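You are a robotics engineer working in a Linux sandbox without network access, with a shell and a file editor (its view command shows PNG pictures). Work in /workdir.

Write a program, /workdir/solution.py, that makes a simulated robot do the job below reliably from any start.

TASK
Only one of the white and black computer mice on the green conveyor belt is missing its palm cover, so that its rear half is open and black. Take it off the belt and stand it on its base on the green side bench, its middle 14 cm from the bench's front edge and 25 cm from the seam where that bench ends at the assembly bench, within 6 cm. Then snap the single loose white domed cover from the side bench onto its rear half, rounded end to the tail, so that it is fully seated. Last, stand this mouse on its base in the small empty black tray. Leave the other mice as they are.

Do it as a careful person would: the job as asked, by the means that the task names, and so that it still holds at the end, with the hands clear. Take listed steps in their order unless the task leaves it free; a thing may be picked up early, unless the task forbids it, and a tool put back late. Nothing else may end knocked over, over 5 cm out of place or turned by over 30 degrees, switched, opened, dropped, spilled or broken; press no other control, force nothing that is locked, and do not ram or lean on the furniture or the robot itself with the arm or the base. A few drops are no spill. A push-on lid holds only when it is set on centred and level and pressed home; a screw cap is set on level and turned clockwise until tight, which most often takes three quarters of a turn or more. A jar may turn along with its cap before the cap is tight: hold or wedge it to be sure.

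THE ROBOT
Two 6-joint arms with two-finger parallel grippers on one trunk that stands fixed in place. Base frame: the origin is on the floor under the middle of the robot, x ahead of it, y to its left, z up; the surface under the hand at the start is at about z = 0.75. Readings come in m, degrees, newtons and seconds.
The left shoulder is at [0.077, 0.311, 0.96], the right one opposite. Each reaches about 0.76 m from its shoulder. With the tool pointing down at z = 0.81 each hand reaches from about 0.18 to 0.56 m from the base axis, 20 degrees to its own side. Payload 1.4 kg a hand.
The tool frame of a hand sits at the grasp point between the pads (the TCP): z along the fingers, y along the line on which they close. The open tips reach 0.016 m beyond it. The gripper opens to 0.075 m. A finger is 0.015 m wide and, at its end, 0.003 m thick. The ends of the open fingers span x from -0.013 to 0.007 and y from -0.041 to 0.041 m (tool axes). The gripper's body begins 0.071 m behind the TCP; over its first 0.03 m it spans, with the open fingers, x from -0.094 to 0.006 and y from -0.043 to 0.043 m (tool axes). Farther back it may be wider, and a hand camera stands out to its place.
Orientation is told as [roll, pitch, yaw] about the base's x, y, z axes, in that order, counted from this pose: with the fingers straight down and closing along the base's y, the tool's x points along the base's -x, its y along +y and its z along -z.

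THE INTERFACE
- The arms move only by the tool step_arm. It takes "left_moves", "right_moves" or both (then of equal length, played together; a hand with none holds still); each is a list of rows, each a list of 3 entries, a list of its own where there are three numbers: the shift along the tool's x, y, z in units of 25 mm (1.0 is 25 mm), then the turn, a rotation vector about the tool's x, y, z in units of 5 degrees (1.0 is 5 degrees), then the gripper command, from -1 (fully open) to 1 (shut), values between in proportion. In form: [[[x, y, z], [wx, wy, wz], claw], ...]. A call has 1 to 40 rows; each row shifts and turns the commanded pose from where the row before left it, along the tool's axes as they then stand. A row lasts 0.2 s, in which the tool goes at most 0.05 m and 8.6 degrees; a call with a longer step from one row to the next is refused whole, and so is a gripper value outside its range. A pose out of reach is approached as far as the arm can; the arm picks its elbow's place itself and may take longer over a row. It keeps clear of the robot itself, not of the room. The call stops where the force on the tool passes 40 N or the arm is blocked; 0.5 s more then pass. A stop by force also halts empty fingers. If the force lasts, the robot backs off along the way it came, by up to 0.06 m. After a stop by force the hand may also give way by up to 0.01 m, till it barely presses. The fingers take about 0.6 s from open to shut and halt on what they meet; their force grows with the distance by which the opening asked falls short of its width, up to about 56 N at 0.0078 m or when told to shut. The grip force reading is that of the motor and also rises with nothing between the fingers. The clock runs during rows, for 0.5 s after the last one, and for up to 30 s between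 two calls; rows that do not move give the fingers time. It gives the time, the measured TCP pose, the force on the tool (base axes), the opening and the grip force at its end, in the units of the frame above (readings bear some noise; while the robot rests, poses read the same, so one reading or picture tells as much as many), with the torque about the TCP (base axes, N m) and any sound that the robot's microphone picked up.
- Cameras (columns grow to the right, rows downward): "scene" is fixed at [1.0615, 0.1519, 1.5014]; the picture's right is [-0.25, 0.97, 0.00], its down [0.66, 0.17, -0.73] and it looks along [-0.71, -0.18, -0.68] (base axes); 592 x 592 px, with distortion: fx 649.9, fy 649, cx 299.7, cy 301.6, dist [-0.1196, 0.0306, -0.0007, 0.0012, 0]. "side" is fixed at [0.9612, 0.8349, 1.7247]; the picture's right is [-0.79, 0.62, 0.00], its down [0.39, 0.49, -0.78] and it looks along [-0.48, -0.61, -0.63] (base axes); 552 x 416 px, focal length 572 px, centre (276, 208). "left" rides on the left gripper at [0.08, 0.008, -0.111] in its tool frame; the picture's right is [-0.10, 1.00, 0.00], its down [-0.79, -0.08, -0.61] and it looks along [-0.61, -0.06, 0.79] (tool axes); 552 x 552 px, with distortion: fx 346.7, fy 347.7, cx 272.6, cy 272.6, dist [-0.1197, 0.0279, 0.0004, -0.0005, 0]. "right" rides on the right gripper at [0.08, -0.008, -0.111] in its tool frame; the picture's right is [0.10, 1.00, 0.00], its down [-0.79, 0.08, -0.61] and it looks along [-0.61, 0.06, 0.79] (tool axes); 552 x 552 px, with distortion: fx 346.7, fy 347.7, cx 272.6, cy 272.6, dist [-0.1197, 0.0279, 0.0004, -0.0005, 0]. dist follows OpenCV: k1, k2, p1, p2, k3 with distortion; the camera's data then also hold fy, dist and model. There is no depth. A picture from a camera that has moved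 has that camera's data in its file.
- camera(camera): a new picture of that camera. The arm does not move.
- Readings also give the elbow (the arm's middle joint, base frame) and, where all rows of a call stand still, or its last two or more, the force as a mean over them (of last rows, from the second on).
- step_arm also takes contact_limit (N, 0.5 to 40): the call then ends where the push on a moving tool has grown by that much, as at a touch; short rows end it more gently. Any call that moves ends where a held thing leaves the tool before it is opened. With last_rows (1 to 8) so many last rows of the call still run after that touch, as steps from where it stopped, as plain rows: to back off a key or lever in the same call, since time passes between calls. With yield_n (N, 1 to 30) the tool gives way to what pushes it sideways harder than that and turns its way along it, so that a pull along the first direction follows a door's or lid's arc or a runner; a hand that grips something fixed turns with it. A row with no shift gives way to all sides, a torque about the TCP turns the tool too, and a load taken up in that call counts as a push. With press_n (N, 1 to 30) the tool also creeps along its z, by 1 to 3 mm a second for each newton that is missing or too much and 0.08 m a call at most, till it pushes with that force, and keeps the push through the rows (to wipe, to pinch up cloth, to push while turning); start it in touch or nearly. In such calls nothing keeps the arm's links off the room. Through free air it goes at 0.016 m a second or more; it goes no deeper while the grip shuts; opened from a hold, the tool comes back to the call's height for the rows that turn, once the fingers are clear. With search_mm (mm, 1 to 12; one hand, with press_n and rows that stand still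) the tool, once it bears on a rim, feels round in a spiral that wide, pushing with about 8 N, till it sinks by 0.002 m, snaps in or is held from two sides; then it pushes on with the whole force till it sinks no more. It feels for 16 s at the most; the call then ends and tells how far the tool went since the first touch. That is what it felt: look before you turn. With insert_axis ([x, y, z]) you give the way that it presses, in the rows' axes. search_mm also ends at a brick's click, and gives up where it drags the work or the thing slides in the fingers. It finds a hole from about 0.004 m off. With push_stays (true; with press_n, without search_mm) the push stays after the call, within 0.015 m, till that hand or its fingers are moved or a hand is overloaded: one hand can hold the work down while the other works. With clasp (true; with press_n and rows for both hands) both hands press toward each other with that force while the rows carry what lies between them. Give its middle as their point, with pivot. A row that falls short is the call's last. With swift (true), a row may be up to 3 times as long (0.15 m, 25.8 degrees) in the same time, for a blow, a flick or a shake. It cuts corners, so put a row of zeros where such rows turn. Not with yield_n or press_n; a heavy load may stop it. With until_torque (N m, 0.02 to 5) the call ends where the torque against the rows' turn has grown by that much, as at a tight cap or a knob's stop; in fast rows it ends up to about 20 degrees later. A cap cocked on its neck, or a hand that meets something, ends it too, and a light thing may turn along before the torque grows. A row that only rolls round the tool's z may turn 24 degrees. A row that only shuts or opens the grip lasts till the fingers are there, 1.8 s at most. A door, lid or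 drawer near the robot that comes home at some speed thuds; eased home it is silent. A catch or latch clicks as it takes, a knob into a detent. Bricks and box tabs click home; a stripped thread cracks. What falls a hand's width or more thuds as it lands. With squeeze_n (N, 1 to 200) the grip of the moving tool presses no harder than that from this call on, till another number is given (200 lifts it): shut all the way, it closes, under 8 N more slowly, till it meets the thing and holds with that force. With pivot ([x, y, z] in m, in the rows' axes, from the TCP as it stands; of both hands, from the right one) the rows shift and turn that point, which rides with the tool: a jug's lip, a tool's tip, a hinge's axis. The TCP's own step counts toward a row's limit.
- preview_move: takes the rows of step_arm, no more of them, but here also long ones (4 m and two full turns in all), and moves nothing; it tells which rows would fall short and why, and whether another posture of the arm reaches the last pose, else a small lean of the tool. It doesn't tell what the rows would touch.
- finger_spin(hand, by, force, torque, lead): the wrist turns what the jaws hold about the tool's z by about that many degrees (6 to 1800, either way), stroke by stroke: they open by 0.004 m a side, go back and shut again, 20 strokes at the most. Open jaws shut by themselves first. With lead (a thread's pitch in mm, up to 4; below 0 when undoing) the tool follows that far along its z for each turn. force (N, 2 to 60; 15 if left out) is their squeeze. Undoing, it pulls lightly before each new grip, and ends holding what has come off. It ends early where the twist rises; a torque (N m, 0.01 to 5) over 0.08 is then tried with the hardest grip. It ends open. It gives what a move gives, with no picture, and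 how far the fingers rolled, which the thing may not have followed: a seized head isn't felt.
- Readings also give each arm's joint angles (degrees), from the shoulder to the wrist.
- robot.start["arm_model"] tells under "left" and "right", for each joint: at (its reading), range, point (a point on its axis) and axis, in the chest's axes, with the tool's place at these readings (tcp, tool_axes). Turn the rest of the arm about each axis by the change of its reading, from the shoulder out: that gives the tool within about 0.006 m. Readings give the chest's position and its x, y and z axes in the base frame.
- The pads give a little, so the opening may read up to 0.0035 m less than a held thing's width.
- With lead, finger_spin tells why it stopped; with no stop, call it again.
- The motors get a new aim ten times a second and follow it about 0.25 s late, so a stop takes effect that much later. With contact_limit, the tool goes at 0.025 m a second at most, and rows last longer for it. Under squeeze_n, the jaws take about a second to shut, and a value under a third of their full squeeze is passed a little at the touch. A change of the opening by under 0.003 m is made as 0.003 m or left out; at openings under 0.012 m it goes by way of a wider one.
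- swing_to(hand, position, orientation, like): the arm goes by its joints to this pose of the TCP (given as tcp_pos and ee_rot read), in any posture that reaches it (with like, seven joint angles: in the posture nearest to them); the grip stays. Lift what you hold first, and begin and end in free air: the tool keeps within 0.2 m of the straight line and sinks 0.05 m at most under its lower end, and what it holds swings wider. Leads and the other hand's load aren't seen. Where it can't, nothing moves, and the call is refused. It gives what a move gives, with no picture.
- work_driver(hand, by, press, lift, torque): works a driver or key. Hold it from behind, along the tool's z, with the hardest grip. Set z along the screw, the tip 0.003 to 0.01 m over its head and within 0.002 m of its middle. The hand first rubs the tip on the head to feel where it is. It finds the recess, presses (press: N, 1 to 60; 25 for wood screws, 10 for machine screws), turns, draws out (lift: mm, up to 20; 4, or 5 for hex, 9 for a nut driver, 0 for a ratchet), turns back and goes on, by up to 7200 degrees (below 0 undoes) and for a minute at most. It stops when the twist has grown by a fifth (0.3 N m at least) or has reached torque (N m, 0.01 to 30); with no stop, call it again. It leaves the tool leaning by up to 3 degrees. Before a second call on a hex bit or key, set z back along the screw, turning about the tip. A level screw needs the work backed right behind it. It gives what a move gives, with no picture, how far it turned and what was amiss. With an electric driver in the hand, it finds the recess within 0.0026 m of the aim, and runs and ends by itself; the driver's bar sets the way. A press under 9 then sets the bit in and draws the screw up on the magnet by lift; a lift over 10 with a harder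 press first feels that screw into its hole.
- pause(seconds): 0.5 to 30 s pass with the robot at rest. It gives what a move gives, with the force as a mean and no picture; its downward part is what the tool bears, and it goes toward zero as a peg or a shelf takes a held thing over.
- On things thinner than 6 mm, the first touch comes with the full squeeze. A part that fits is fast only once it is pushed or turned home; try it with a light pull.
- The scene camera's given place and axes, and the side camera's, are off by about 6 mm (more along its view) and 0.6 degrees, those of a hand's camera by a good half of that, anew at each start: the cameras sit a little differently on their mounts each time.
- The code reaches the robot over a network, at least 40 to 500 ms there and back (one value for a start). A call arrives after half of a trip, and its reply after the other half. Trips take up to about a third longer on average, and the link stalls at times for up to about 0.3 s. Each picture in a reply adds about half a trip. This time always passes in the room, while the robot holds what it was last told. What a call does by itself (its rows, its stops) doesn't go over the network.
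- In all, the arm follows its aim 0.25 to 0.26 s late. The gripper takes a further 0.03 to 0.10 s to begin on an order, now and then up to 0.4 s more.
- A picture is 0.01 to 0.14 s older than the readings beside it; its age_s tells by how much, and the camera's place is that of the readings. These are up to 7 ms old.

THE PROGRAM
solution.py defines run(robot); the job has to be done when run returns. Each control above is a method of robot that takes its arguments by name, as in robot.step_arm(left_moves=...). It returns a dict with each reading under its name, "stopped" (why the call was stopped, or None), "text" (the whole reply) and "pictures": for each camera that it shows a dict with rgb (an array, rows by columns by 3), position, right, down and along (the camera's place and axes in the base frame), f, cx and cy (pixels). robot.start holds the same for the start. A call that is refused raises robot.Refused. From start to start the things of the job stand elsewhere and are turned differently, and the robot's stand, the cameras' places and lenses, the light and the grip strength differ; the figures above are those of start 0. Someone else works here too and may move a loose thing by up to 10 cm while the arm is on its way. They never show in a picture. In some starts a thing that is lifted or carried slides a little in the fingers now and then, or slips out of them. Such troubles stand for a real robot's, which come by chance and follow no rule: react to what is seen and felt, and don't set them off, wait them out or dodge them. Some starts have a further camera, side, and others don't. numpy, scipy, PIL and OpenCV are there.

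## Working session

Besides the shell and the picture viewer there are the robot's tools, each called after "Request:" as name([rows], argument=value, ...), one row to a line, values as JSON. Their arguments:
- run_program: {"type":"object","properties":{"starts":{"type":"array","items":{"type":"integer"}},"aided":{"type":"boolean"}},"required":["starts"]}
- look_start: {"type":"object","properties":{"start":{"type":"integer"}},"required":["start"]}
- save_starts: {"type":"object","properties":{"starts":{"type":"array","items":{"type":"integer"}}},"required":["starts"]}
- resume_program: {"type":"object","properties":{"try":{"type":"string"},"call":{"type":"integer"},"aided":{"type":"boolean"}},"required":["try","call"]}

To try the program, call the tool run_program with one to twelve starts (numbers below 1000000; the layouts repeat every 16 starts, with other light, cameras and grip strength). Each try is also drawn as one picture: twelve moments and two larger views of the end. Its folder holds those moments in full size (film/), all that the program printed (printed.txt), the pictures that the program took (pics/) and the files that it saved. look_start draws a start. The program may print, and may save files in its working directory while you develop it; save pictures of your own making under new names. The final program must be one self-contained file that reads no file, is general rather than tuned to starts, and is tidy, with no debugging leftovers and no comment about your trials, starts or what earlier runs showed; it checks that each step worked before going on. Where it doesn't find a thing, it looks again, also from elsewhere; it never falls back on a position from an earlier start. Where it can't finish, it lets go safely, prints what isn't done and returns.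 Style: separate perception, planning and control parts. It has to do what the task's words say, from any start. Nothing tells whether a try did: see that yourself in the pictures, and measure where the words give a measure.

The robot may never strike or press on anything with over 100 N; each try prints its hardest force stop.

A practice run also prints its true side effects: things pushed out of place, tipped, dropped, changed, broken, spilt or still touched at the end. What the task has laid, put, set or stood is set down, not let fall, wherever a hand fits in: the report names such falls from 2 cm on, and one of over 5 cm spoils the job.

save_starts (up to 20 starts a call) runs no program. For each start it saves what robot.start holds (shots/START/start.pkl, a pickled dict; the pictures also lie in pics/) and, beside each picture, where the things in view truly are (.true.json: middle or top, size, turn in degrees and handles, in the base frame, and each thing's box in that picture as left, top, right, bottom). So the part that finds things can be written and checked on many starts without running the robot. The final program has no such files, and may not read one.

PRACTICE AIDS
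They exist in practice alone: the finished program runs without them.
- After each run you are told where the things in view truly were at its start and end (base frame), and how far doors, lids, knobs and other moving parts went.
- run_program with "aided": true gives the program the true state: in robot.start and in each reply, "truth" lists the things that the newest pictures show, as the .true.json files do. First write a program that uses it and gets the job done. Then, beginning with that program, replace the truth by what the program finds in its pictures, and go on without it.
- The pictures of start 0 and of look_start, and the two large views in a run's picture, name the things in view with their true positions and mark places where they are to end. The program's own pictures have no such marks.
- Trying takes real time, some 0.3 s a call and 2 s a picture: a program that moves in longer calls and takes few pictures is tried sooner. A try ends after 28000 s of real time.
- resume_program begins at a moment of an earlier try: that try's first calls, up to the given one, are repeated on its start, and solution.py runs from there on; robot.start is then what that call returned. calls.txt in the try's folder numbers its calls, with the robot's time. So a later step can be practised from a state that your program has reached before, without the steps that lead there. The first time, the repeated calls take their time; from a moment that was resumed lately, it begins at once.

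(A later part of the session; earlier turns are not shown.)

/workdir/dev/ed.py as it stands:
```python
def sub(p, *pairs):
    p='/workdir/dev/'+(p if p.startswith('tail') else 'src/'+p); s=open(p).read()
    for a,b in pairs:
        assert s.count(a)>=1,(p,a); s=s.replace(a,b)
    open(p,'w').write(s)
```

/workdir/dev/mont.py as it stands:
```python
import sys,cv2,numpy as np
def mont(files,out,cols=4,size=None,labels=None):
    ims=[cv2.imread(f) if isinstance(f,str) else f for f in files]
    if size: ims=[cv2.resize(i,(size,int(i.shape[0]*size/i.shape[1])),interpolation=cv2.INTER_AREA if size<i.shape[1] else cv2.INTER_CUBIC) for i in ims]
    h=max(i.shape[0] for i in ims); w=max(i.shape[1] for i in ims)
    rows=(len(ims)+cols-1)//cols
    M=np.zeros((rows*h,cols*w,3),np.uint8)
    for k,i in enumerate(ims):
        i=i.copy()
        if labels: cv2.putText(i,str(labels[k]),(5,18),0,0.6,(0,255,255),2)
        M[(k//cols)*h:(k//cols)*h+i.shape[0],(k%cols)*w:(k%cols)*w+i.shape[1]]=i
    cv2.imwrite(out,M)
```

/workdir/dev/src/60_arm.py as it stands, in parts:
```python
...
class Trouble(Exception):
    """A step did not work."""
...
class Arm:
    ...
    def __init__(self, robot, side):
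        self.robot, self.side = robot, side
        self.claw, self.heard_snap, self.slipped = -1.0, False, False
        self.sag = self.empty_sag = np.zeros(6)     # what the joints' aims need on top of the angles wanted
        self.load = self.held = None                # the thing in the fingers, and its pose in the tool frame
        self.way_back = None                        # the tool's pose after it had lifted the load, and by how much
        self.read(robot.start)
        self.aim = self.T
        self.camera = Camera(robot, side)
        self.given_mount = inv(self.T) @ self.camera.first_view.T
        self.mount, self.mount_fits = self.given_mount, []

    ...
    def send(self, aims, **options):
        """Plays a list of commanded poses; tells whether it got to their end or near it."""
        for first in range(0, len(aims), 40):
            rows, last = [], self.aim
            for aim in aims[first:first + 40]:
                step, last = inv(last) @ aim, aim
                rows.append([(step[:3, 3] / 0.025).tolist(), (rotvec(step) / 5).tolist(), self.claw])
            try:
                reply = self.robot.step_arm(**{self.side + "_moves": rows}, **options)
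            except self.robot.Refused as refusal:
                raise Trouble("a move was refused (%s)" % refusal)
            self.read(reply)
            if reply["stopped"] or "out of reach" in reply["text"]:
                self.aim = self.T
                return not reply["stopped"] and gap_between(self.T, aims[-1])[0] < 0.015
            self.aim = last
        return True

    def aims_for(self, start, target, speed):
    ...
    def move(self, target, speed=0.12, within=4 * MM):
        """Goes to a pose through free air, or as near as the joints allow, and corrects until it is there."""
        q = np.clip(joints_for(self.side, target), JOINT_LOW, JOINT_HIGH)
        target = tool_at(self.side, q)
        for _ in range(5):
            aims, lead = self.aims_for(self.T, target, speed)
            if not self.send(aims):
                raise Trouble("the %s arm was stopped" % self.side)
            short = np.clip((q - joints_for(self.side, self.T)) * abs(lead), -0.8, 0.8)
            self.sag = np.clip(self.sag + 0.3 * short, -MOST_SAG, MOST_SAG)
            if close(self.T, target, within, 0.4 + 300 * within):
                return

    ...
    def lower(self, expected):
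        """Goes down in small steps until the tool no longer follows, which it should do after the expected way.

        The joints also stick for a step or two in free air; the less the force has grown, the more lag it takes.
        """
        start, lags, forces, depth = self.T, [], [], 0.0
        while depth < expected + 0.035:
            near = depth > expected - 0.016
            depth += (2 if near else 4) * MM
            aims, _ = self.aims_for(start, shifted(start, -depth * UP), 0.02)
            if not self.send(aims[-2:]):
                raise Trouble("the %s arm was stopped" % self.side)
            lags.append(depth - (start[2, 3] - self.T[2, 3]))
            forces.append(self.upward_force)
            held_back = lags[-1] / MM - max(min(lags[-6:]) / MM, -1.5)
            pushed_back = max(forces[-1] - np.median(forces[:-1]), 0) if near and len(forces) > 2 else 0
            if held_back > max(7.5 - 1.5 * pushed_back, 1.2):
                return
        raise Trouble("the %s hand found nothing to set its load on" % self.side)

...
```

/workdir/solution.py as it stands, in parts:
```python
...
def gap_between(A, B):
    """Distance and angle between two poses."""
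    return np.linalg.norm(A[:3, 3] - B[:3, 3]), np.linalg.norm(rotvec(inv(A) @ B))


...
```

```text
truly, at the start (base frame, m): loose-covered mouse middle [0.527, 0.21, 0.772], turned -153.0 degrees; side bench top [0.29, 0.13, 0.75], turned -90.0 degrees; black tray top [0.233, -0.307, 0.754], turned 3.0 degrees; bag of light guides middle [0.305, 0.55, 0.798], turned -90.0 degrees; white palm cover middle [0.29, -0.02, 0.762], turned -90.0 degrees; frosted light guide middle [0.465, -0.165, 0.757], turned -81.0 degrees; frosted light guide middle [0.48, -0.188, 0.759], turned 0.0 degrees; left mouse button middle [0.504, 0.689, 0.78], turned to -0.0 degrees (shut 0.0, open 1.0); frosted light guide middle [0.493, -0.175, 0.752], turned -157.0 degrees; frosted light guide middle [0.495, -0.189, 0.758], turned -134.0 degrees; frosted light guide middle [0.498, -0.201, 0.76], turned -110.0 degrees; scroll wheel middle [0.5, 0.709, 0.777], turned to -0.0 degrees (shut 0.0, open 360.0); left mouse button middle [0.508, 0.026, 0.78], turned to -0.0 degrees (shut 0.0, open 1.0); frosted light guide middle [0.505, -0.214, 0.77], turned -180.0 degrees; yellow thumb button middle [0.518, 0.01, 0.775], slid to -0.0 (shut 0.0, open 0.001); frosted light guide middle [0.506, -0.218, 0.761], turned -111.0 degrees
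truly, at the end (base frame, m): loose-covered mouse middle [0.223, -0.31, 0.773], turned -155.0 degrees; side bench top [0.29, 0.13, 0.75], turned -90.0 degrees; black tray top [0.233, -0.307, 0.754], turned 3.0 degrees; bag of light guides middle [0.305, 0.55, 0.798], turned -90.0 degrees; white palm cover middle [0.239, -0.345, 0.778], turned -156.0 degrees; frosted light guide middle [0.227, -0.319, 0.782], turned -155.0 degrees; yellow speed button middle [0.219, -0.301, 0.788], slid to -0.0 (shut 0.0, open 0.001); yellow thumb button middle [0.19, -0.311, 0.776], slid to -0.0 (shut 0.0, open 0.001); black parts tray middle [0.233, -0.307, 0.76], turned 3.0 degrees; left mouse button middle [0.195, -0.293, 0.781], turned to -0.0 degrees (shut 0.0, open 1.0); right mouse button middle [0.228, -0.278, 0.781], turned to -0.0 degrees (shut 0.0, open 1.0); scroll wheel middle [0.209, -0.278, 0.778], turned to 0.0 degrees (shut 0.0, open 360.0); right mouse button middle [0.524, 0.368, 0.78], turned to -0.0 degrees (shut 0.0, open 1.0); scroll wheel middle [0.516, 0.35, 0.777], turned to -0.0 degrees (shut 0.0, open 360.0); left mouse button middle [0.524, 0.332, 0.78], turned to -0.0 degrees (shut 0.0, open 1.0); yellow speed button middle [0.541, 0.35, 0.787], slid to -0.0 (shut 0.0, open 0.001)
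truly, parts that move: left mouse button turns from 0 (shut) to 1 (open) degrees: -0 at the start, -0 to -0 on the way, -0 at the end; scroll wheel turns from 0 (shut) to 360 (open) degrees: -0 at the start, -0 to -0 on the way, 0 at the end; left mouse button turns from 0 (shut) to 1 (open) degrees: -0 at the start, -0 to -0 on the way, -0 at the end; yellow thumb button slides from 0 (shut) to 1 (open) mm: -0 at the start, -0 to -0 on the way, -0 at the end; left mouse button turns from 0 (shut) to 1 (open) degrees: -0 at the start, -0 to -0 on the way, -0 at the end; right mouse button turns from 0 (shut) to 1 (open) degrees: -0 at the start, -0 to -0 on the way, -0 at the end; scroll wheel turns from 0 (shut) to 360 (open) degrees: -0 at the start, -0 to -0 on the way, -0 at the end; left mouse button turns from 0 (shut) to 1 (open) degrees: -0 at the start, -0 to -0 on the way, -0 at the end
Looking again, because the left arm was stopped
Done.

start 655362: the program ran to its end; ended at 307 s after 162 calls; force stops 0; side effects: none; picture: runs/054_start655362/film.png
truly, at the start (base frame, m): loose-covered mouse middle [0.607, 0.21, 0.772], turned 120.0 degrees; side bench top [0.34, 0.13, 0.75], turned -90.0 degrees; black tray top [0.272, -0.299, 0.754], turned 167.0 degrees; white palm cover middle [0.34, -0.02, 0.762], turned -90.0 degrees; bag of light guides middle [0.355, 0.55, 0.798], turned -90.0 degrees; black parts tray middle [0.272, -0.299, 0.76], turned 167.0 degrees; frosted light guide middle [0.515, -0.165, 0.757], turned -81.0 degrees; frosted light guide middle [0.53, -0.188, 0.759], turned 0.0 degrees; frosted light guide middle [0.543, -0.175, 0.752], turned -157.0 degrees; frosted light guide middle [0.545, -0.189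, 0.758], turned -134.0 degrees; frosted light guide middle [0.548, -0.201, 0.76], turned -110.0 degrees; frosted light guide middle [0.555, -0.214, 0.77], turned -180.0 degrees; left mouse button middle [0.558, 0.026, 0.78], turned to -0.0 degrees (shut 0.0, open 1.0); frosted light guide middle [0.556, -0.218, 0.761], turned -111.0 degrees; yellow thumb button middle [0.568, 0.01, 0.775], slid to -0.0 (shut 0.0, open 0.001); frosted light guide middle [0.57, -0.202, 0.767], turned 52.0 degrees
truly, at the end (base frame, m): loose-covered mouse middle [0.271, -0.299, 0.773], turned 167.0 degrees; side bench top [0.34, 0.13, 0.75], turned -90.0 degrees; black tray top [0.272, -0.299, 0.754], turned 167.0 degrees; bag of light guides middle [0.355, 0.55, 0.798], turned -90.0 degrees; white palm cover middle [0.262, -0.337, 0.778], turned 167.0 degrees; frosted light guide middle [0.269, -0.31, 0.782], turned 167.0 degrees; yellow speed button middle [0.273, -0.29, 0.788], slid to -0.0 (shut 0.0, open 0.001); right mouse button middle [0.295, -0.278, 0.781], turned to -0.0 degrees (shut 0.0, open 1.0); black parts tray middle [0.272, -0.299, 0.76], turned 167.0 degrees; yellow thumb button middle [0.244, -0.28, 0.776], slid to -0.0 (shut 0.0, open 0.001); left mouse button middle [0.259, -0.269, 0.781], turned to -0.0 degrees (shut 0.0, open 1.0); scroll wheel middle [0.279, -0.266, 0.778], turned to -0.0 degrees (shut 0.0, open 360.0); right mouse button middle [0.574, 0.368, 0.78], turned to -0.0 degrees (shut 0.0, open 1.0); scroll wheel middle [0.566, 0.35, 0.777], turned to -0.0 degrees (shut 0.0, open 360.0); left mouse button middle [0.574, 0.332, 0.78], turned to -0.0 degrees (shut 0.0, open 1.0); yellow speed button middle [0.591, 0.35, 0.787], slid to -0.0 (shut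 0.0, open 0.001)
truly, parts that move: left mouse button turns from 0 (shut) to 1 (open) degrees: -0 at the start, -0 to -0 on the way, -0 at the end; yellow thumb button slides from 0 (shut) to 1 (open) mm: -0 at the start, -0 to -0 on the way, -0 at the end; right mouse button turns from 0 (shut) to 1 (open) degrees: -0 at the start, -0 to -0 on the way, -0 at the end; scroll wheel turns from 0 (shut) to 360 (open) degrees: -0 at the start, -0 to -0 on the way, -0 at the end; left mouse button turns from 0 (shut) to 1 (open) degrees: -0 at the start, -0 to -0 on the way, -0 at the end; yellow speed button slides from 0 (shut) to 1 (open) mm: -0 at the start, -0 to -0 on the way, -0 at the end; left mouse button turns from 0 (shut) to 1 (open) degrees: -0 at the start, -0 to -0 on the way, -0 at the end; scroll wheel turns from 0 (shut) to 360 (open) degrees: -0 at the start, -0 to -0 on the way, -0 at the end
Done.

start 938419: the program ran to its end; ended at 293 s after 178 calls; force stops 0; side effects: none; picture: runs/054_start938419/film.png
truly, at the start (base frame, m): loose-covered mouse middle [0.597, 0.141, 0.772], turned -150.0 degrees; side bench top [0.34, 0.08, 0.75], turned -90.0 degrees; black tray top [0.317, -0.334, 0.754], turned -41.0 degrees; bag of light guides middle [0.355, 0.5, 0.798], turned -90.0 degrees; white palm cover middle [0.34, -0.07, 0.762], turned -90.0 degrees; left mouse button middle [0.554, 0.639, 0.78], turned to -0.0 degrees (shut 0.0, open 1.0); black parts tray middle [0.317, -0.334, 0.76], turned -41.0 degrees; right mouse button middle [0.562, 0.674, 0.78], turned to -0.0 degrees (shut 0.0, open 1.0); frosted light guide middle [0.515, -0.215, 0.757], turned -81.0 degrees; right mouse button middle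 [0.574, 0.318, 0.78], turned to -0.0 degrees (shut 0.0, open 1.0); finished mouse middle [0.584, 0.65, 0.772], turned -104.0 degrees; scroll wheel middle [0.566, 0.3, 0.777], turned to -0.0 degrees (shut 0.0, open 360.0); frosted light guide middle [0.53, -0.238, 0.759], turned 0.0 degrees; yellow speed button middle [0.591, 0.3, 0.787], slid to -0.0 (shut 0.0, open 0.001); frosted light guide middle [0.543, -0.225, 0.752], turned -157.0 degrees; left mouse button middle [0.574, 0.282, 0.78], turned to -0.0 degrees (shut 0.0, open 1.0)
truly, at the end (base frame, m): loose-covered mouse middle [0.315, -0.337, 0.773], turned 139.0 degrees; side bench top [0.34, 0.08, 0.75], turned -90.0 degrees; black tray top [0.317, -0.334, 0.754], turned -41.0 degrees; bag of light guides middle [0.355, 0.5, 0.798], turned -90.0 degrees; white palm cover middle [0.289, -0.366, 0.778], turned 139.0 degrees; frosted light guide middle [0.308, -0.345, 0.782], turned 139.0 degrees; yellow speed button middle [0.321, -0.33, 0.788], slid to -0.0 (shut 0.0, open 0.001); right mouse button middle [0.346, -0.329, 0.781], turned to -0.0 degrees (shut 0.0, open 1.0); yellow thumb button middle [0.3, -0.307, 0.776], slid to -0.0 (shut 0.0, open 0.001); left mouse button middle [0.319, -0.305, 0.781], turned to -0.0 degrees (shut 0.0, open 1.0); scroll wheel middle [0.338, -0.311, 0.778], turned to 0.0 degrees (shut 0.0, open 360.0); black parts tray middle [0.317, -0.334, 0.76], turned -41.0 degrees; right mouse button middle [0.574, 0.318, 0.78], turned to -0.0 degrees (shut 0.0, open 1.0); scroll wheel middle [0.566, 0.3, 0.777], turned to -0.0 degrees (shut 0.0, open 360.0); frosted light guide middle [0.53, -0.238, 0.759], turned 0.0 degrees; frosted light guide middle [0.556, -0.268, 0.761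], turned -111.0 degrees
truly, parts that move: left mouse button turns from 0 (shut) to 1 (open) degrees: -0 at the start, -0 to -0 on the way, -0 at the end; right mouse button turns from 0 (shut) to 1 (open) degrees: -0 at the start, -0 to -0 on the way, -0 at the end; right mouse button turns from 0 (shut) to 1 (open) degrees: -0 at the start, -0 to -0 on the way, -0 at the end; scroll wheel turns from 0 (shut) to 360 (open) degrees: -0 at the start, -0 to -0 on the way, 0 at the end; yellow speed button slides from 0 (shut) to 1 (open) mm: -0 at the start, -0 to -0 on the way, -0 at the end; left mouse button turns from 0 (shut) to 1 (open) degrees: -0 at the start, -0 to -0 on the way, -0 at the end; left mouse button turns from 0 (shut) to 1 (open) degrees: -0 at the start, -0 to -0 on the way, -0 at the end; yellow thumb button slides from 0 (shut) to 1 (open) mm: -0 at the start, -0 to -0 on the way, -0 at the end
Looking again, because the left arm was stopped
Done.
```

```bash
cd /workdir/runs; ls 054_start320013 054_start320013/film; head -30 054_start320013/calls.txt | cut -c1-200; cat 054_start320013/printed.txt; ls 054_start320013/pics | head
```

```text
054_start320013:
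calls.txt
film
film.png
pics
printed.txt
solution.py

054_start320013/film:
00_0s.png
01_33s.png
02_52s.png
03_71s.png
04_99s.png
05_119s.png
06_150s.png
07_181s.png
08_215s.png
09_256s.png
10_307s.png
11_359s.png
1 1.9 s step_arm
2 7.5 s step_arm
3 7.6 s camera
4 33.5 s step_arm
5 34.7 s step_arm
6 34.8 s camera
7 40.3 s step_arm
8 41.5 s step_arm
9 41.6 s camera
10 44.7 s step_arm
11 45.9 s step_arm
12 47.1 s step_arm
13 47.1 s camera
14 49.2 s step_arm
15 50.4 s step_arm
16 51.6 s step_arm
17 51.7 s camera
18 53.3 s step_arm
19 54.5 s step_arm
20 54.6 s camera
21 57.0 s step_arm
22 57.1 s camera
23 58.9 s step_arm
24 60.3 s step_arm
25 61.5 s step_arm
26 61.6 s camera
27 64.7 s step_arm
28 65.5 s step_arm
29 67.7 s step_arm
30 69.3 s step_arm
Looking again, because the left arm was stopped
Done.
000_left.json
000_left.png
000_right.json
000_right.png
000_scene.json
000_scene.png
000_side.json
000_side.png
004_scene.json
004_scene.png
```

View /workdir/runs/054_start804924/film.png

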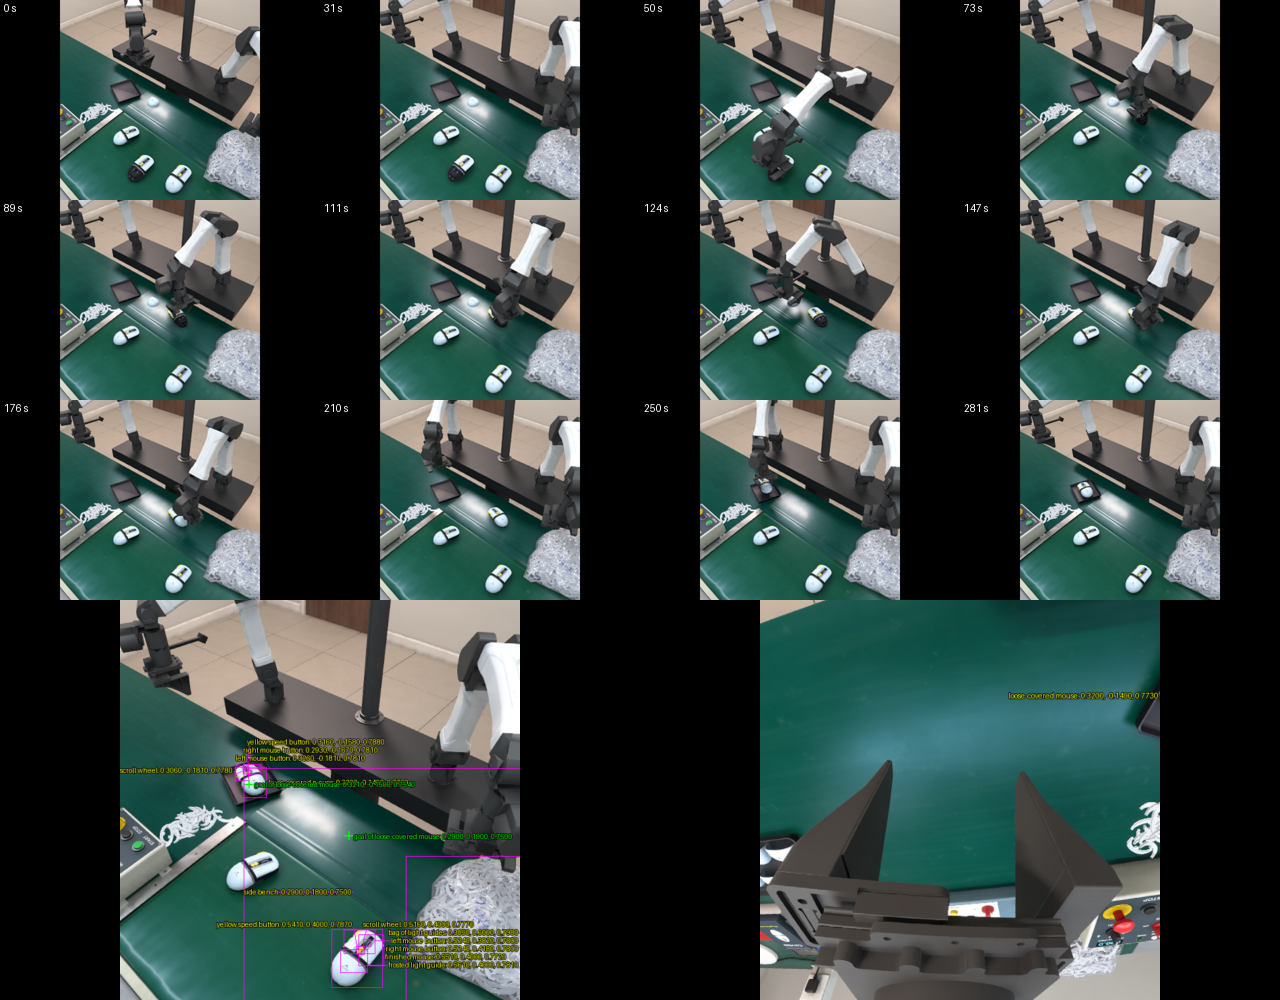

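```bash
cd /workdir/dev; cat lib.py | head -60; cat show.py | head -40; for s in 320013 610000 720001 938419; do echo $s; ls ../runs/054_start$s/pics | grep png | tr '\n' ' '; echo; done
```

```text
import glob,pickle,json,sys,time,re,os
for f in sorted(glob.glob('/workdir/dev/src/[0-8]*.py')): exec(compile(open(f).read(),f,'exec'))
from mont import mont
np.set_printoptions(precision=2,suppress=True,linewidth=200)
def draw(view,shape,T,z=3,crop=110,im=None):
    c=view.pixels(apply(T,np.concatenate([p.points[[0,-1]] for p in shape.values()])).mean(0)*0+apply(T,[0,0,.015]))
    o=np.clip(c.astype(int)-crop,0,view.size-2*crop)
    if im is None:
        im=(255*(view.rgb[o[1]:o[1]+2*crop,o[0]:o[0]+2*crop,::-1]/255)**.7).astype(np.uint8); im=cv2.resize(im,None,fx=z,fy=z,interpolation=cv2.INTER_CUBIC)
    for r in find_edges(view,shape,T,3):
        for p,s in zip((view.pixels(apply(T,r['points']))-o+.5)*z-.5,r['strength']): cv2.circle(im,(int(round(p[0])),int(round(p[1]))),1,(0,0,255) if s>0 else (255,0,255),-1)
    return im
def truth(s):
    out={}
    for f in glob.glob(f'/workdir/shots/{s}/pics/*.true.json'):
        for t in json.load(open(f))['things']: out.setdefault(t['name'],t)
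    return out
def tool(r,h='left'): return pose(r[h+'_tcp_pos'],turn('xyz',r[h+'_ee_rot'])@DOWN)
def six(T): return np.r_[T[:3, 3] / MM, rotvec(T)].round(1)
def jac(side,q):
    T=tool_at(side,q); J=[]
    for e in np.eye(6):
        U=tool_at(side,q+.01*e); J.append(np.r_[(U[:3,3]-T[:3,3]),np.radians(rotvec(U@inv(T)))]/np.radians(.01))
    return np.array(J).T
def toview(e):
    v=View(dict(rgb=cv2.imdecode(e['rgb'],1),right=e['T'][:3,0],down=e['T'][:3,1],along=e['T'][:3,2],position=e['T'][:3,3],f=e['focal'][0],fy=e['focal'][1],cx=e['centre'][0],cy=e["centre"][1],dist=e["dist"]),np.float32(1))
    v.hidden=np.unpackbits(e['hidden'])[:v.hidden.size].reshape(v.hidden.shape); v.tool=e.get('tool'); v.n=e['n']; v.gap=e.get('gap'); v.mount=e.get('mount'); return v
def load(run):
    L=pickle.load(open((glob.glob(f'/workdir/runs/{run}/log.pkl') or glob.glob(f'/workdir/runs/{run}*/log.pkl'))[0],'rb')); return L,{e['n']:e for e in L if e['kind']=='view'}
def overlay(L,V,n,crop=None,z=1,marks=True):
    v=toview(V[n]); im=(255*np.clip(v.rgb[...,::-1]/255,0,1)**.75).astype(np.uint8).copy()
    x0,y0,x1,y1=crop or (0,0,*v.size); im=cv2.resize(im[y0:y1,x0:x1],None,fx=z,fy=z,interpolation=cv2.INTER_CUBIC)
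    if marks:
        cs,_=cv2.findContours(cv2.resize(v.hidden[y0:y1,x0:x1],None,fx=z,fy=z),cv2.RETR_LIST,cv2.CHAIN_APPROX_SIMPLE); cv2.drawContours(im,cs,-1,(255,0,0),1)
        F=[e for e in L if e['kind']=='fit' and e['n']==n]; y=36
        for sh in sorted({e['shape'] for e in F}):
            f=max([e for e in F if e['shape']==sh],key=lambda e:e['support']*min(e['count'],60))
            h=[e for e in L if e['kind'] in ('track','find') and e['n']==n and SHAPES[e['what']] is globals()[sh]]
            if h: v.hidden=np.unpackbits(h[0]['hidden'])[:v.hidden.size].reshape(v.hidden.shape)
            for r in find_edges(v,globals()[sh],f['T'],2,4):
                u=v.pixels(apply(f['T'],r['points'])); ok=(r['strength']>.1)&(abs(((u-r['found'])*r['normal']).sum(1))<1)
                for p,k in zip((u-[x0,y0]+.5)*z-.5,ok): cv2.circle(im,(int(round(p[0])),int(round(p[1]))),1,(0,255,0) if k else (0,0,255),-1)
            cv2.putText(im,'%s %.2f %d'%(sh,f['support'],f['count']),(5,y),0,.5,(0,255,255),1); y+=16
    return im
def pic(path,bal=True):
    d=json.load(open(path.replace('.png','.json'))); d["rgb"]=cv2.imread(path)[...,::-1]; return View(d,white_balance(cv2.imread(re.sub(r"\d+_(\w+\.png)$",r"000_\1",path))[...,::-1]) if bal else np.float32(1))
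def where(T): return '(%d %d %d h%d l%d)' % (*(T[:3, 3] / MM), wrap(yaw_of(T) + 90), lean_of(T))
from lib import *
# usage: show.py run:n,n run:n ... [opts]
args=[a for a in sys.argv[1:] if ':' in a and '=' not in a]; opt=eval('dict(%s)'%''.join(a for a in sys.argv[1:] if '=' in a)); cols=opt.pop('cols',3); size=opt.pop('size',480); ims=[]; lab=[]
for a in args:
    run,ns=a.split(':'); L,V=load(run)
    for n in ns.split(','):
        n=max(k for k in V if k<=int(n)); ims.append(overlay(L,V,n,**opt)); lab.append('%s:%d'%(run.split('start')[-1],n))
mont(ims,'m1.png',cols,size,lab)
320013
000_left.png 000_right.png 000_scene.png 000_side.png 004_scene.png 008_left.png 012_left.png 017_left.png 022_left.png 025_left.png 028_left.png 032_left.png 041_scene.png 045_left.png 049_left.png 054_left.png 057_left.png 064_left.png 071_left.png 078_left.png 081_left.png 088_left.png 090_left.png 105_left.png 108_left.png 112_left.png 115_left.png 119_left.png 123_left.png 125_left.png 128_left.png 130_left.png 133_left.png 136_left.png 138_left.png 140_left.png 142_left.png 144_left.png 146_left.png 152_left.png 154_left.png 159_left.png 162_left.png 170_left.png 172_left.png 176_left.png 178_left.png 186_left.png 193_right.png 197_right.png 200_right.png 204_right.png 207_right.png 213_right.png 216_right.png 218_right.png 221_right.png 224_right.png 226_right.png 227_right.png 246_right.png 250_right.png 
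610000
000_left.png 000_right.png 000_scene.png 000_side.png 004_scene.png 008_left.png 013_left.png 019_left.png 024_left.png 026_left.png 030_left.png 039_scene.png 043_left.png 047_left.png 052_left.png 054_left.png 057_left.png 059_left.png 063_left.png 065_left.png 082_left.png 089_right.png 093_right.png 096_right.png 101_right.png 104_right.png 106_right.png 109_right.png 111_right.png 114_right.png 116_right.png 119_right.png 121_right.png 123_right.png 127_right.png 133_right.png 135_right.png 139_right.png 141_right.png 149_right.png 153_right.png 156_right.png 160_right.png 164_right.png 167_right.png 170_right.png 172_right.png 176_right.png 178_right.png 184_right.png 185_right.png 204_right.png 208_right.png 
720001
000_left.png 000_right.png 000_scene.png 000_side.png 004_scene.png 005_side.png 010_left.png 015_left.png 021_left.png 024_left.png 026_left.png 030_left.png 040_scene.png 041_side.png 046_left.png 051_left.png 056_left.png 059_left.png 062_left.png 065_left.png 067_left.png 070_left.png 087_left.png 092_left.png 096_left.png 099_left.png 104_left.png 106_left.png 108_left.png 111_left.png 113_left.png 115_left.png 118_left.png 120_left.png 123_left.png 127_left.png 129_left.png 131_left.png 137_left.png 139_left.png 144_left.png 146_left.png 154_left.png 161_right.png 164_right.png 168_right.png 173_right.png 177_right.png 181_right.png 183_right.png 186_right.png 189_right.png 192_right.png 197_right.png 200_right.png 204_right.png 205_right.png 225_right.png 229_right.png 
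938419
000_left.png 000_right.png 000_scene.png 000_side.png 004_scene.png 008_left.png 013_left.png 015_left.png 018_left.png 021_left.png 024_left.png 028_left.png 037_scene.png 041_left.png 046_left.png 048_left.png 053_left.png 055_left.png 058_left.png 060_left.png 079_left.png 084_left.png 088_left.png 091_left.png 096_left.png 098_left.png 105_left.png 107_left.png 109_left.png 112_left.png 114_left.png 116_left.png 118_left.png 120_left.png 124_left.png 129_left.png 131_left.png 137_left.png 139_left.png 147_left.png 153_right.png 157_right.png 159_right.png 163_right.png 166_right.png 172_right.png 174_right.png 177_right.png 180_right.png 182_right.png 183_right.png 202_right.png 205_right.png 
```

```bash
cd /workdir/dev; export OMP_NUM_THREADS=1 OPENBLAS_NUM_THREADS=1; cat > stops.py <<'E'
from lib import *
ims=[];lab=[]
for s,ns in ((320013,('032_left','041_scene','045_left')),(610000,('030_left','039_scene','043_left')),(720001,('030_left','040_scene','046_left')),(938419,('028_left','037_scene','041_left'))):
    for n in ns:
        ims.append(cv2.imread(f'../runs/054_start{s}/pics/{n}.png')); lab.append(f'{s} {n}')
mont(ims,'m1.png',3,340,lab)
E
python stops.py; grep -n "was stopped\|def send" -A0 src/60_arm.py
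```

```text
45:    def send(self, aims, **options):
--
83:                raise Trouble("the %s arm was stopped" % self.side)
--
116:                raise Trouble("the %s arm was stopped" % self.side)
```

View /workdir/dev/m1.png

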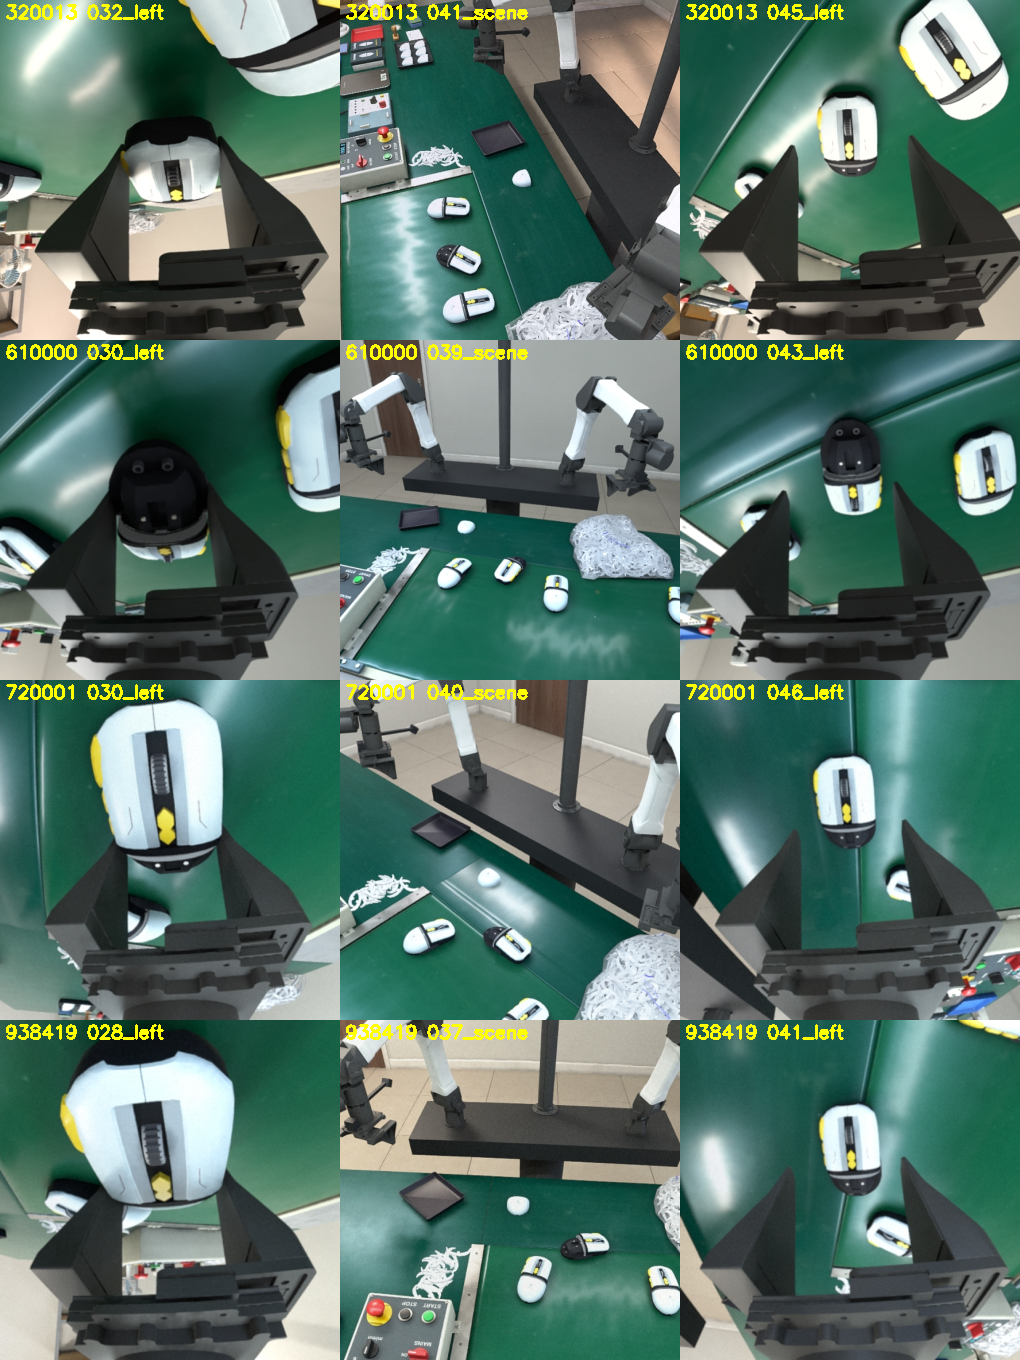

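```bash
cd /workdir/dev; cp -r src src_v9; python - <<'E'
from ed import sub
sub('60_arm.py',
('''        self.claw, self.heard_snap, self.slipped = -1.0, False, False
''','''        self.claw, self.heard_snap, self.slipped = -1.0, False, False
        self.stop = None                            # why the last call was cut short
'''),
('''            if reply["stopped"] or "out of reach" in reply["text"]:
                self.aim = self.T
                return not reply["stopped"] and gap_between(self.T, aims[-1])[0] < 0.015
            self.aim = last
        return True
''','''            self.stop = reply["stopped"] or ("out of reach" if "out of reach" in reply["text"] else None)
            if self.stop:
                self.aim = self.T
                return not reply["stopped"] and gap_between(self.T, aims[-1])[0] < 0.015
            self.aim = last
        return True

    def follow(self, aims):
        """Plays commanded poses that nothing should stop."""
        if not self.send(aims):
            raise Trouble("the %s arm did not get through (%s)" % (self.side, self.stop))
'''),
('''            if not self.send(aims):
                raise Trouble("the %s arm was stopped" % self.side)
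            short''','''            self.follow(aims)
            short'''),
('''            if not self.send(aims[-2:]):
                raise Trouble("the %s arm was stopped" % self.side)
''','''            self.follow(aims[-2:])
'''))
E
diff -r src_v9 src; ./build.sh; awk 'length>120' ../solution.py | wc -l; python -m pyflakes ../solution.py 2>&1 | head; md5sum ../solution.py
```

```text
diff -r src_v9/60_arm.py src/60_arm.py
28a29
>         self.stop = None                            # why the last call was cut short
57c58,59
<             if reply["stopped"] or "out of reach" in reply["text"]:
---
>             self.stop = reply["stopped"] or ("out of reach" if "out of reach" in reply["text"] else None)
>             if self.stop:
62a65,69
>     def follow(self, aims):
>         """Plays commanded poses that nothing should stop."""
>         if not self.send(aims):
>             raise Trouble("the %s arm did not get through (%s)" % (self.side, self.stop))
> 
82,83c89
<             if not self.send(aims):
<                 raise Trouble("the %s arm was stopped" % self.side)
---
>             self.follow(aims)
115,116c121
<             if not self.send(aims[-2:]):
<                 raise Trouble("the %s arm was stopped" % self.side)
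---
>             self.follow(aims[-2:])
1630 ../solution.py
0
python3.13: No module named pyflakes
aaaaf7776fa040766d8b196e2dc2297d  ../solution.py
```

Request:
run_program(starts=[571204,683925,794646,815367,926088,437609,548330,659051,769772,880493,391214,602335])

```text
start 571204: the program ran to its end; ended at 249 s after 154 calls; force stops 0; side effects: none; picture: runs/055_start571204/film.png
truly, at the start (base frame, m): loose-covered mouse middle [0.577, 0.2, 0.772], turned -74.0 degrees; side bench top [0.34, 0.13, 0.75], turned -90.0 degrees; black tray top [0.292, -0.299, 0.754], turned 143.0 degrees; bag of light guides middle [0.355, 0.55, 0.798], turned -90.0 degrees; white palm cover middle [0.34, -0.02, 0.762], turned -90.0 degrees; black parts tray middle [0.292, -0.299, 0.76], turned 143.0 degrees; frosted light guide middle [0.515, -0.165, 0.757], turned -81.0 degrees; frosted light guide middle [0.53, -0.188, 0.759], turned 0.0 degrees; frosted light guide middle [0.543, -0.175, 0.752], turned -157.0 degrees; frosted light guide middle [0.545, -0.189, 0.758], turned -134.0 degrees; left mouse button middle [0.558, 0.026, 0.78], turned to -0.0 degrees (shut 0.0, open 1.0); frosted light guide middle [0.548, -0.201, 0.76], turned -110.0 degrees; frosted light guide middle [0.555, -0.214, 0.77], turned -180.0 degrees; scroll wheel middle [0.555, 0.046, 0.777], turned to -0.0 degrees (shut 0.0, open 360.0); yellow thumb button middle [0.568, 0.01, 0.775], slid to -0.0 (shut 0.0, open 0.001); right mouse button middle [0.574, 0.368, 0.78], turned to -0.0 degrees (shut 0.0, open 1.0)
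truly, at the end (base frame, m): loose-covered mouse middle [0.289, -0.299, 0.773], turned 0.0 degrees; side bench top [0.34, 0.13, 0.75], turned -90.0 degrees; black tray top [0.292, -0.299, 0.754], turned 143.0 degrees; bag of light guides middle [0.355, 0.55, 0.798], turned -90.0 degrees; scroll wheel middle [0.289, -0.334, 0.778], turned to -0.0 degrees (shut 0.0, open 360.0); right mouse button middle [0.271, -0.326, 0.781], turned to -0.0 degrees (shut 0.0, open 1.0); left mouse button middle [0.307, -0.326, 0.781], turned to -0.0 degrees (shut 0.0, open 1.0); yellow speed button middle [0.289, -0.309, 0.788], slid to -0.0 (shut 0.0, open 0.001); yellow thumb button middle [0.32, -0.312, 0.776], slid to -0.0 (shut 0.0, open 0.001); frosted light guide middle [0.289, -0.289, 0.782], turned 0.0 degrees; black parts tray middle [0.292, -0.299, 0.76], turned 143.0 degrees; white palm cover middle [0.289, -0.261, 0.778], turned 0.0 degrees; right mouse button middle [0.574, 0.368, 0.78], turned to -0.0 degrees (shut 0.0, open 1.0); scroll wheel middle [0.566, 0.35, 0.777], turned to -0.0 degrees (shut 0.0, open 360.0); left mouse button middle [0.574, 0.332, 0.78], turned to -0.0 degrees (shut 0.0, open 1.0); left mouse button middle [0.554, 0.689, 0.78], turned to -0.0 degrees (shut 0.0, open 1.0)
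truly, parts that move: left mouse button turns from 0 (shut) to 1 (open) degrees: -0 at the start, -0 to -0 on the way, -0 at the end; scroll wheel turns from 0 (shut) to 360 (open) degrees: -0 at the start, -0 to -0 on the way, -0 at the end; yellow thumb button slides from 0 (shut) to 1 (open) mm: -0 at the start, -0 to -0 on the way, -0 at the end; right mouse button turns from 0 (shut) to 1 (open) degrees: -0 at the start, -0 to -0 on the way, -0 at the end; left mouse button turns from 0 (shut) to 1 (open) degrees: -0 at the start, -0 to -0 on the way, -0 at the end; yellow speed button slides from 0 (shut) to 1 (open) mm: -0 at the start, -0 to -0 on the way, -0 at the end; left mouse button turns from 0 (shut) to 1 (open) degrees: -0 at the start, -0 to -0 on the way, -0 at the end; scroll wheel turns from 0 (shut) to 360 (open) degrees: -0 at the start, -0 to -0 on the way, -0 at the end
Done.

start 683925: the program ran to its end; ended at 307 s after 162 calls; force stops 0; side effects: none; picture: runs/055_start683925/film.png
truly, at the start (base frame, m): loose-covered mouse middle [0.636, 0.129, 0.772], turned -155.0 degrees; side bench top [0.34, 0.08, 0.75], turned -90.0 degrees; black tray top [0.35, -0.358, 0.754], turned -168.0 degrees; black parts tray middle [0.35, -0.358, 0.76], turned -168.0 degrees; frosted light guide middle [0.515, -0.215, 0.757], turned -81.0 degrees; frosted light guide middle [0.53, -0.238, 0.759], turned 0.0 degrees; bag of light guides middle [0.355, 0.5, 0.798], turned -90.0 degrees; white palm cover middle [0.34, -0.07, 0.762], turned -90.0 degrees; frosted light guide middle [0.545, -0.239, 0.758], turned -134.0 degrees; frosted light guide middle [0.555, -0.264, 0.77], turned -180.0 degrees; frosted light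 guide middle [0.548, -0.251, 0.76], turned -110.0 degrees; frosted light guide middle [0.543, -0.225, 0.752], turned -157.0 degrees; frosted light guide middle [0.556, -0.268, 0.761], turned -111.0 degrees; frosted light guide middle [0.57, -0.252, 0.767], turned 52.0 degrees; frosted light guide middle [0.562, -0.274, 0.754], turned -131.0 degrees; frosted light guide middle [0.57, -0.275, 0.762], turned -8.0 degrees
truly, at the end (base frame, m): loose-covered mouse middle [0.355, -0.356, 0.773], turned 12.0 degrees; side bench top [0.34, 0.08, 0.75], turned -90.0 degrees; black tray top [0.35, -0.358, 0.754], turned -168.0 degrees; bag of light guides middle [0.355, 0.5, 0.798], turned -90.0 degrees; right mouse button middle [0.343, -0.386, 0.781], turned to -0.0 degrees (shut 0.0, open 1.0); yellow speed button middle [0.357, -0.366, 0.788], slid to -0.0 (shut 0.0, open 0.001); scroll wheel middle [0.362, -0.39, 0.778], turned to -0.0 degrees (shut 0.0, open 360.0); left mouse button middle [0.378, -0.378, 0.781], turned to -0.0 degrees (shut 0.0, open 1.0); frosted light guide middle [0.353, -0.346, 0.782], turned 12.0 degrees; yellow thumb button middle [0.388, -0.362, 0.776], slid to -0.0 (shut 0.0, open 0.001); white palm cover middle [0.347, -0.318, 0.778], turned 12.0 degrees; black parts tray middle [0.35, -0.358, 0.76], turned -168.0 degrees; left mouse button middle [0.554, 0.639, 0.78], turned to -0.0 degrees (shut 0.0, open 1.0); right mouse button middle [0.574, 0.318, 0.78], turned to -0.0 degrees (shut 0.0, open 1.0); scroll wheel middle [0.566, 0.3, 0.777], turned to -0.0 degrees (shut 0.0, open 360.0); frosted light guide middle [0.53, -0.238, 0.759], turned 0.0 degrees
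truly, parts that move: left mouse button turns from 0 (shut) to 1 (open) degrees: -0 at the start, -0 to -0 on the way, -0 at the end; scroll wheel turns from 0 (shut) to 360 (open) degrees: -0 at the start, -0 to -0 on the way, -0 at the end; right mouse button turns from 0 (shut) to 1 (open) degrees: -0 at the start, -0 to -0 on the way, -0 at the end; scroll wheel turns from 0 (shut) to 360 (open) degrees: -0 at the start, -0 to -0 on the way, -0 at the end; yellow speed button slides from 0 (shut) to 1 (open) mm: -0 at the start, -0 to -0 on the way, -0 at the end; right mouse button turns from 0 (shut) to 1 (open) degrees: -0 at the start, -0 to -0 on the way, -0 at the end; yellow thumb button slides from 0 (shut) to 1 (open) mm: -0 at the start, -0 to -0 on the way, -0 at the end; left mouse button turns from 0 (shut) to 1 (open) degrees: -0 at the start, -0 to -0 on the way, -0 at the end
Done.

start 794646: the program ran to its end; ended at 249 s after 150 calls; force stops 0; side effects: none; picture: runs/055_start794646/film.png
truly, at the start (base frame, m): loose-covered mouse middle [0.694, 0.196, 0.772], turned 77.0 degrees; side bench top [0.39, 0.13, 0.75], turned -90.0 degrees; black tray top [0.414, -0.223, 0.754], turned 88.0 degrees; white palm cover middle [0.39, -0.02, 0.762], turned -90.0 degrees; black parts tray middle [0.414, -0.223, 0.76], turned 88.0 degrees; frosted light guide middle [0.565, -0.165, 0.757], turned -81.0 degrees; frosted light guide middle [0.58, -0.188, 0.759], turned 0.0 degrees; frosted light guide middle [0.593, -0.175, 0.752], turned -157.0 degrees; frosted light guide middle [0.595, -0.189, 0.758], turned -134.0 degrees; frosted light guide middle [0.598, -0.201, 0.76], turned -110.0 degrees; frosted light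 guide middle [0.605, -0.214, 0.77], turned -179.0 degrees; left mouse button middle [0.608, 0.026, 0.78], turned to -0.0 degrees (shut 0.0, open 1.0); frosted light guide middle [0.606, -0.218, 0.761], turned -111.0 degrees; yellow thumb button middle [0.618, 0.01, 0.775], slid to -0.0 (shut 0.0, open 0.001); scroll wheel middle [0.605, 0.046, 0.777], turned to -0.0 degrees (shut 0.0, open 360.0); frosted light guide middle [0.62, -0.202, 0.767], turned 52.0 degrees
truly, at the end (base frame, m): loose-covered mouse middle [0.412, -0.224, 0.773], turned 95.0 degrees; side bench top [0.39, 0.13, 0.75], turned -90.0 degrees; black tray top [0.414, -0.223, 0.754], turned 88.0 degrees; bag of light guides middle [0.405, 0.551, 0.798], turned -90.0 degrees; white palm cover middle [0.374, -0.227, 0.778], turned 95.0 degrees; frosted light guide middle [0.402, -0.225, 0.782], turned 95.0 degrees; yellow speed button middle [0.422, -0.223, 0.788], slid to -0.0 (shut 0.0, open 0.001); right mouse button middle [0.44, -0.239, 0.781], turned to -0.0 degrees (shut 0.0, open 1.0); black parts tray middle [0.414, -0.223, 0.76], turned 88.0 degrees; scroll wheel middle [0.447, -0.22, 0.778], turned to -0.0 degrees (shut 0.0, open 360.0); left mouse button middle [0.437, -0.203, 0.781], turned to -0.0 degrees (shut 0.0, open 1.0); yellow thumb button middle [0.422, -0.192, 0.776], slid to -0.0 (shut 0.0, open 0.001); scroll wheel middle [0.616, 0.35, 0.777], turned to -0.0 degrees (shut 0.0, open 360.0); right mouse button middle [0.624, 0.368, 0.78], turned to -0.0 degrees (shut 0.0, open 1.0); left mouse button middle [0.624, 0.332, 0.78], turned to -0.0 degrees (shut 0.0, open 1.0); yellow speed button middle [0.641, 0.35, 0.787], slid to -0.0 (shut 0.0, open 0.001)
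truly, parts that move: left mouse button turns from 0 (shut) to 1 (open) degrees: -0 at the start, -0 to -0 on the way, -0 at the end; yellow thumb button slides from 0 (shut) to 1 (open) mm: -0 at the start, -0 to -0 on the way, -0 at the end; scroll wheel turns from 0 (shut) to 360 (open) degrees: -0 at the start, -0 to -0 on the way, -0 at the end; right mouse button turns from 0 (shut) to 1 (open) degrees: -0 at the start, -0 to -0 on the way, -0 at the end; left mouse button turns from 0 (shut) to 1 (open) degrees: -0 at the start, -0 to -0 on the way, -0 at the end; yellow speed button slides from 0 (shut) to 1 (open) mm: -0 at the start, -0 to -0 on the way, -0 at the end; left mouse button turns from 0 (shut) to 1 (open) degrees: -0 at the start, -0 to -0 on the way, -0 at the end; right mouse button turns from 0 (shut) to 1 (open) degrees: -0 at the start, -0 to -0 on the way, -0 at the end
Done.

start 815367: the program ran to its end; ended at 282 s after 164 calls; force stops 0; side effects: none; picture: runs/055_start815367/film.png
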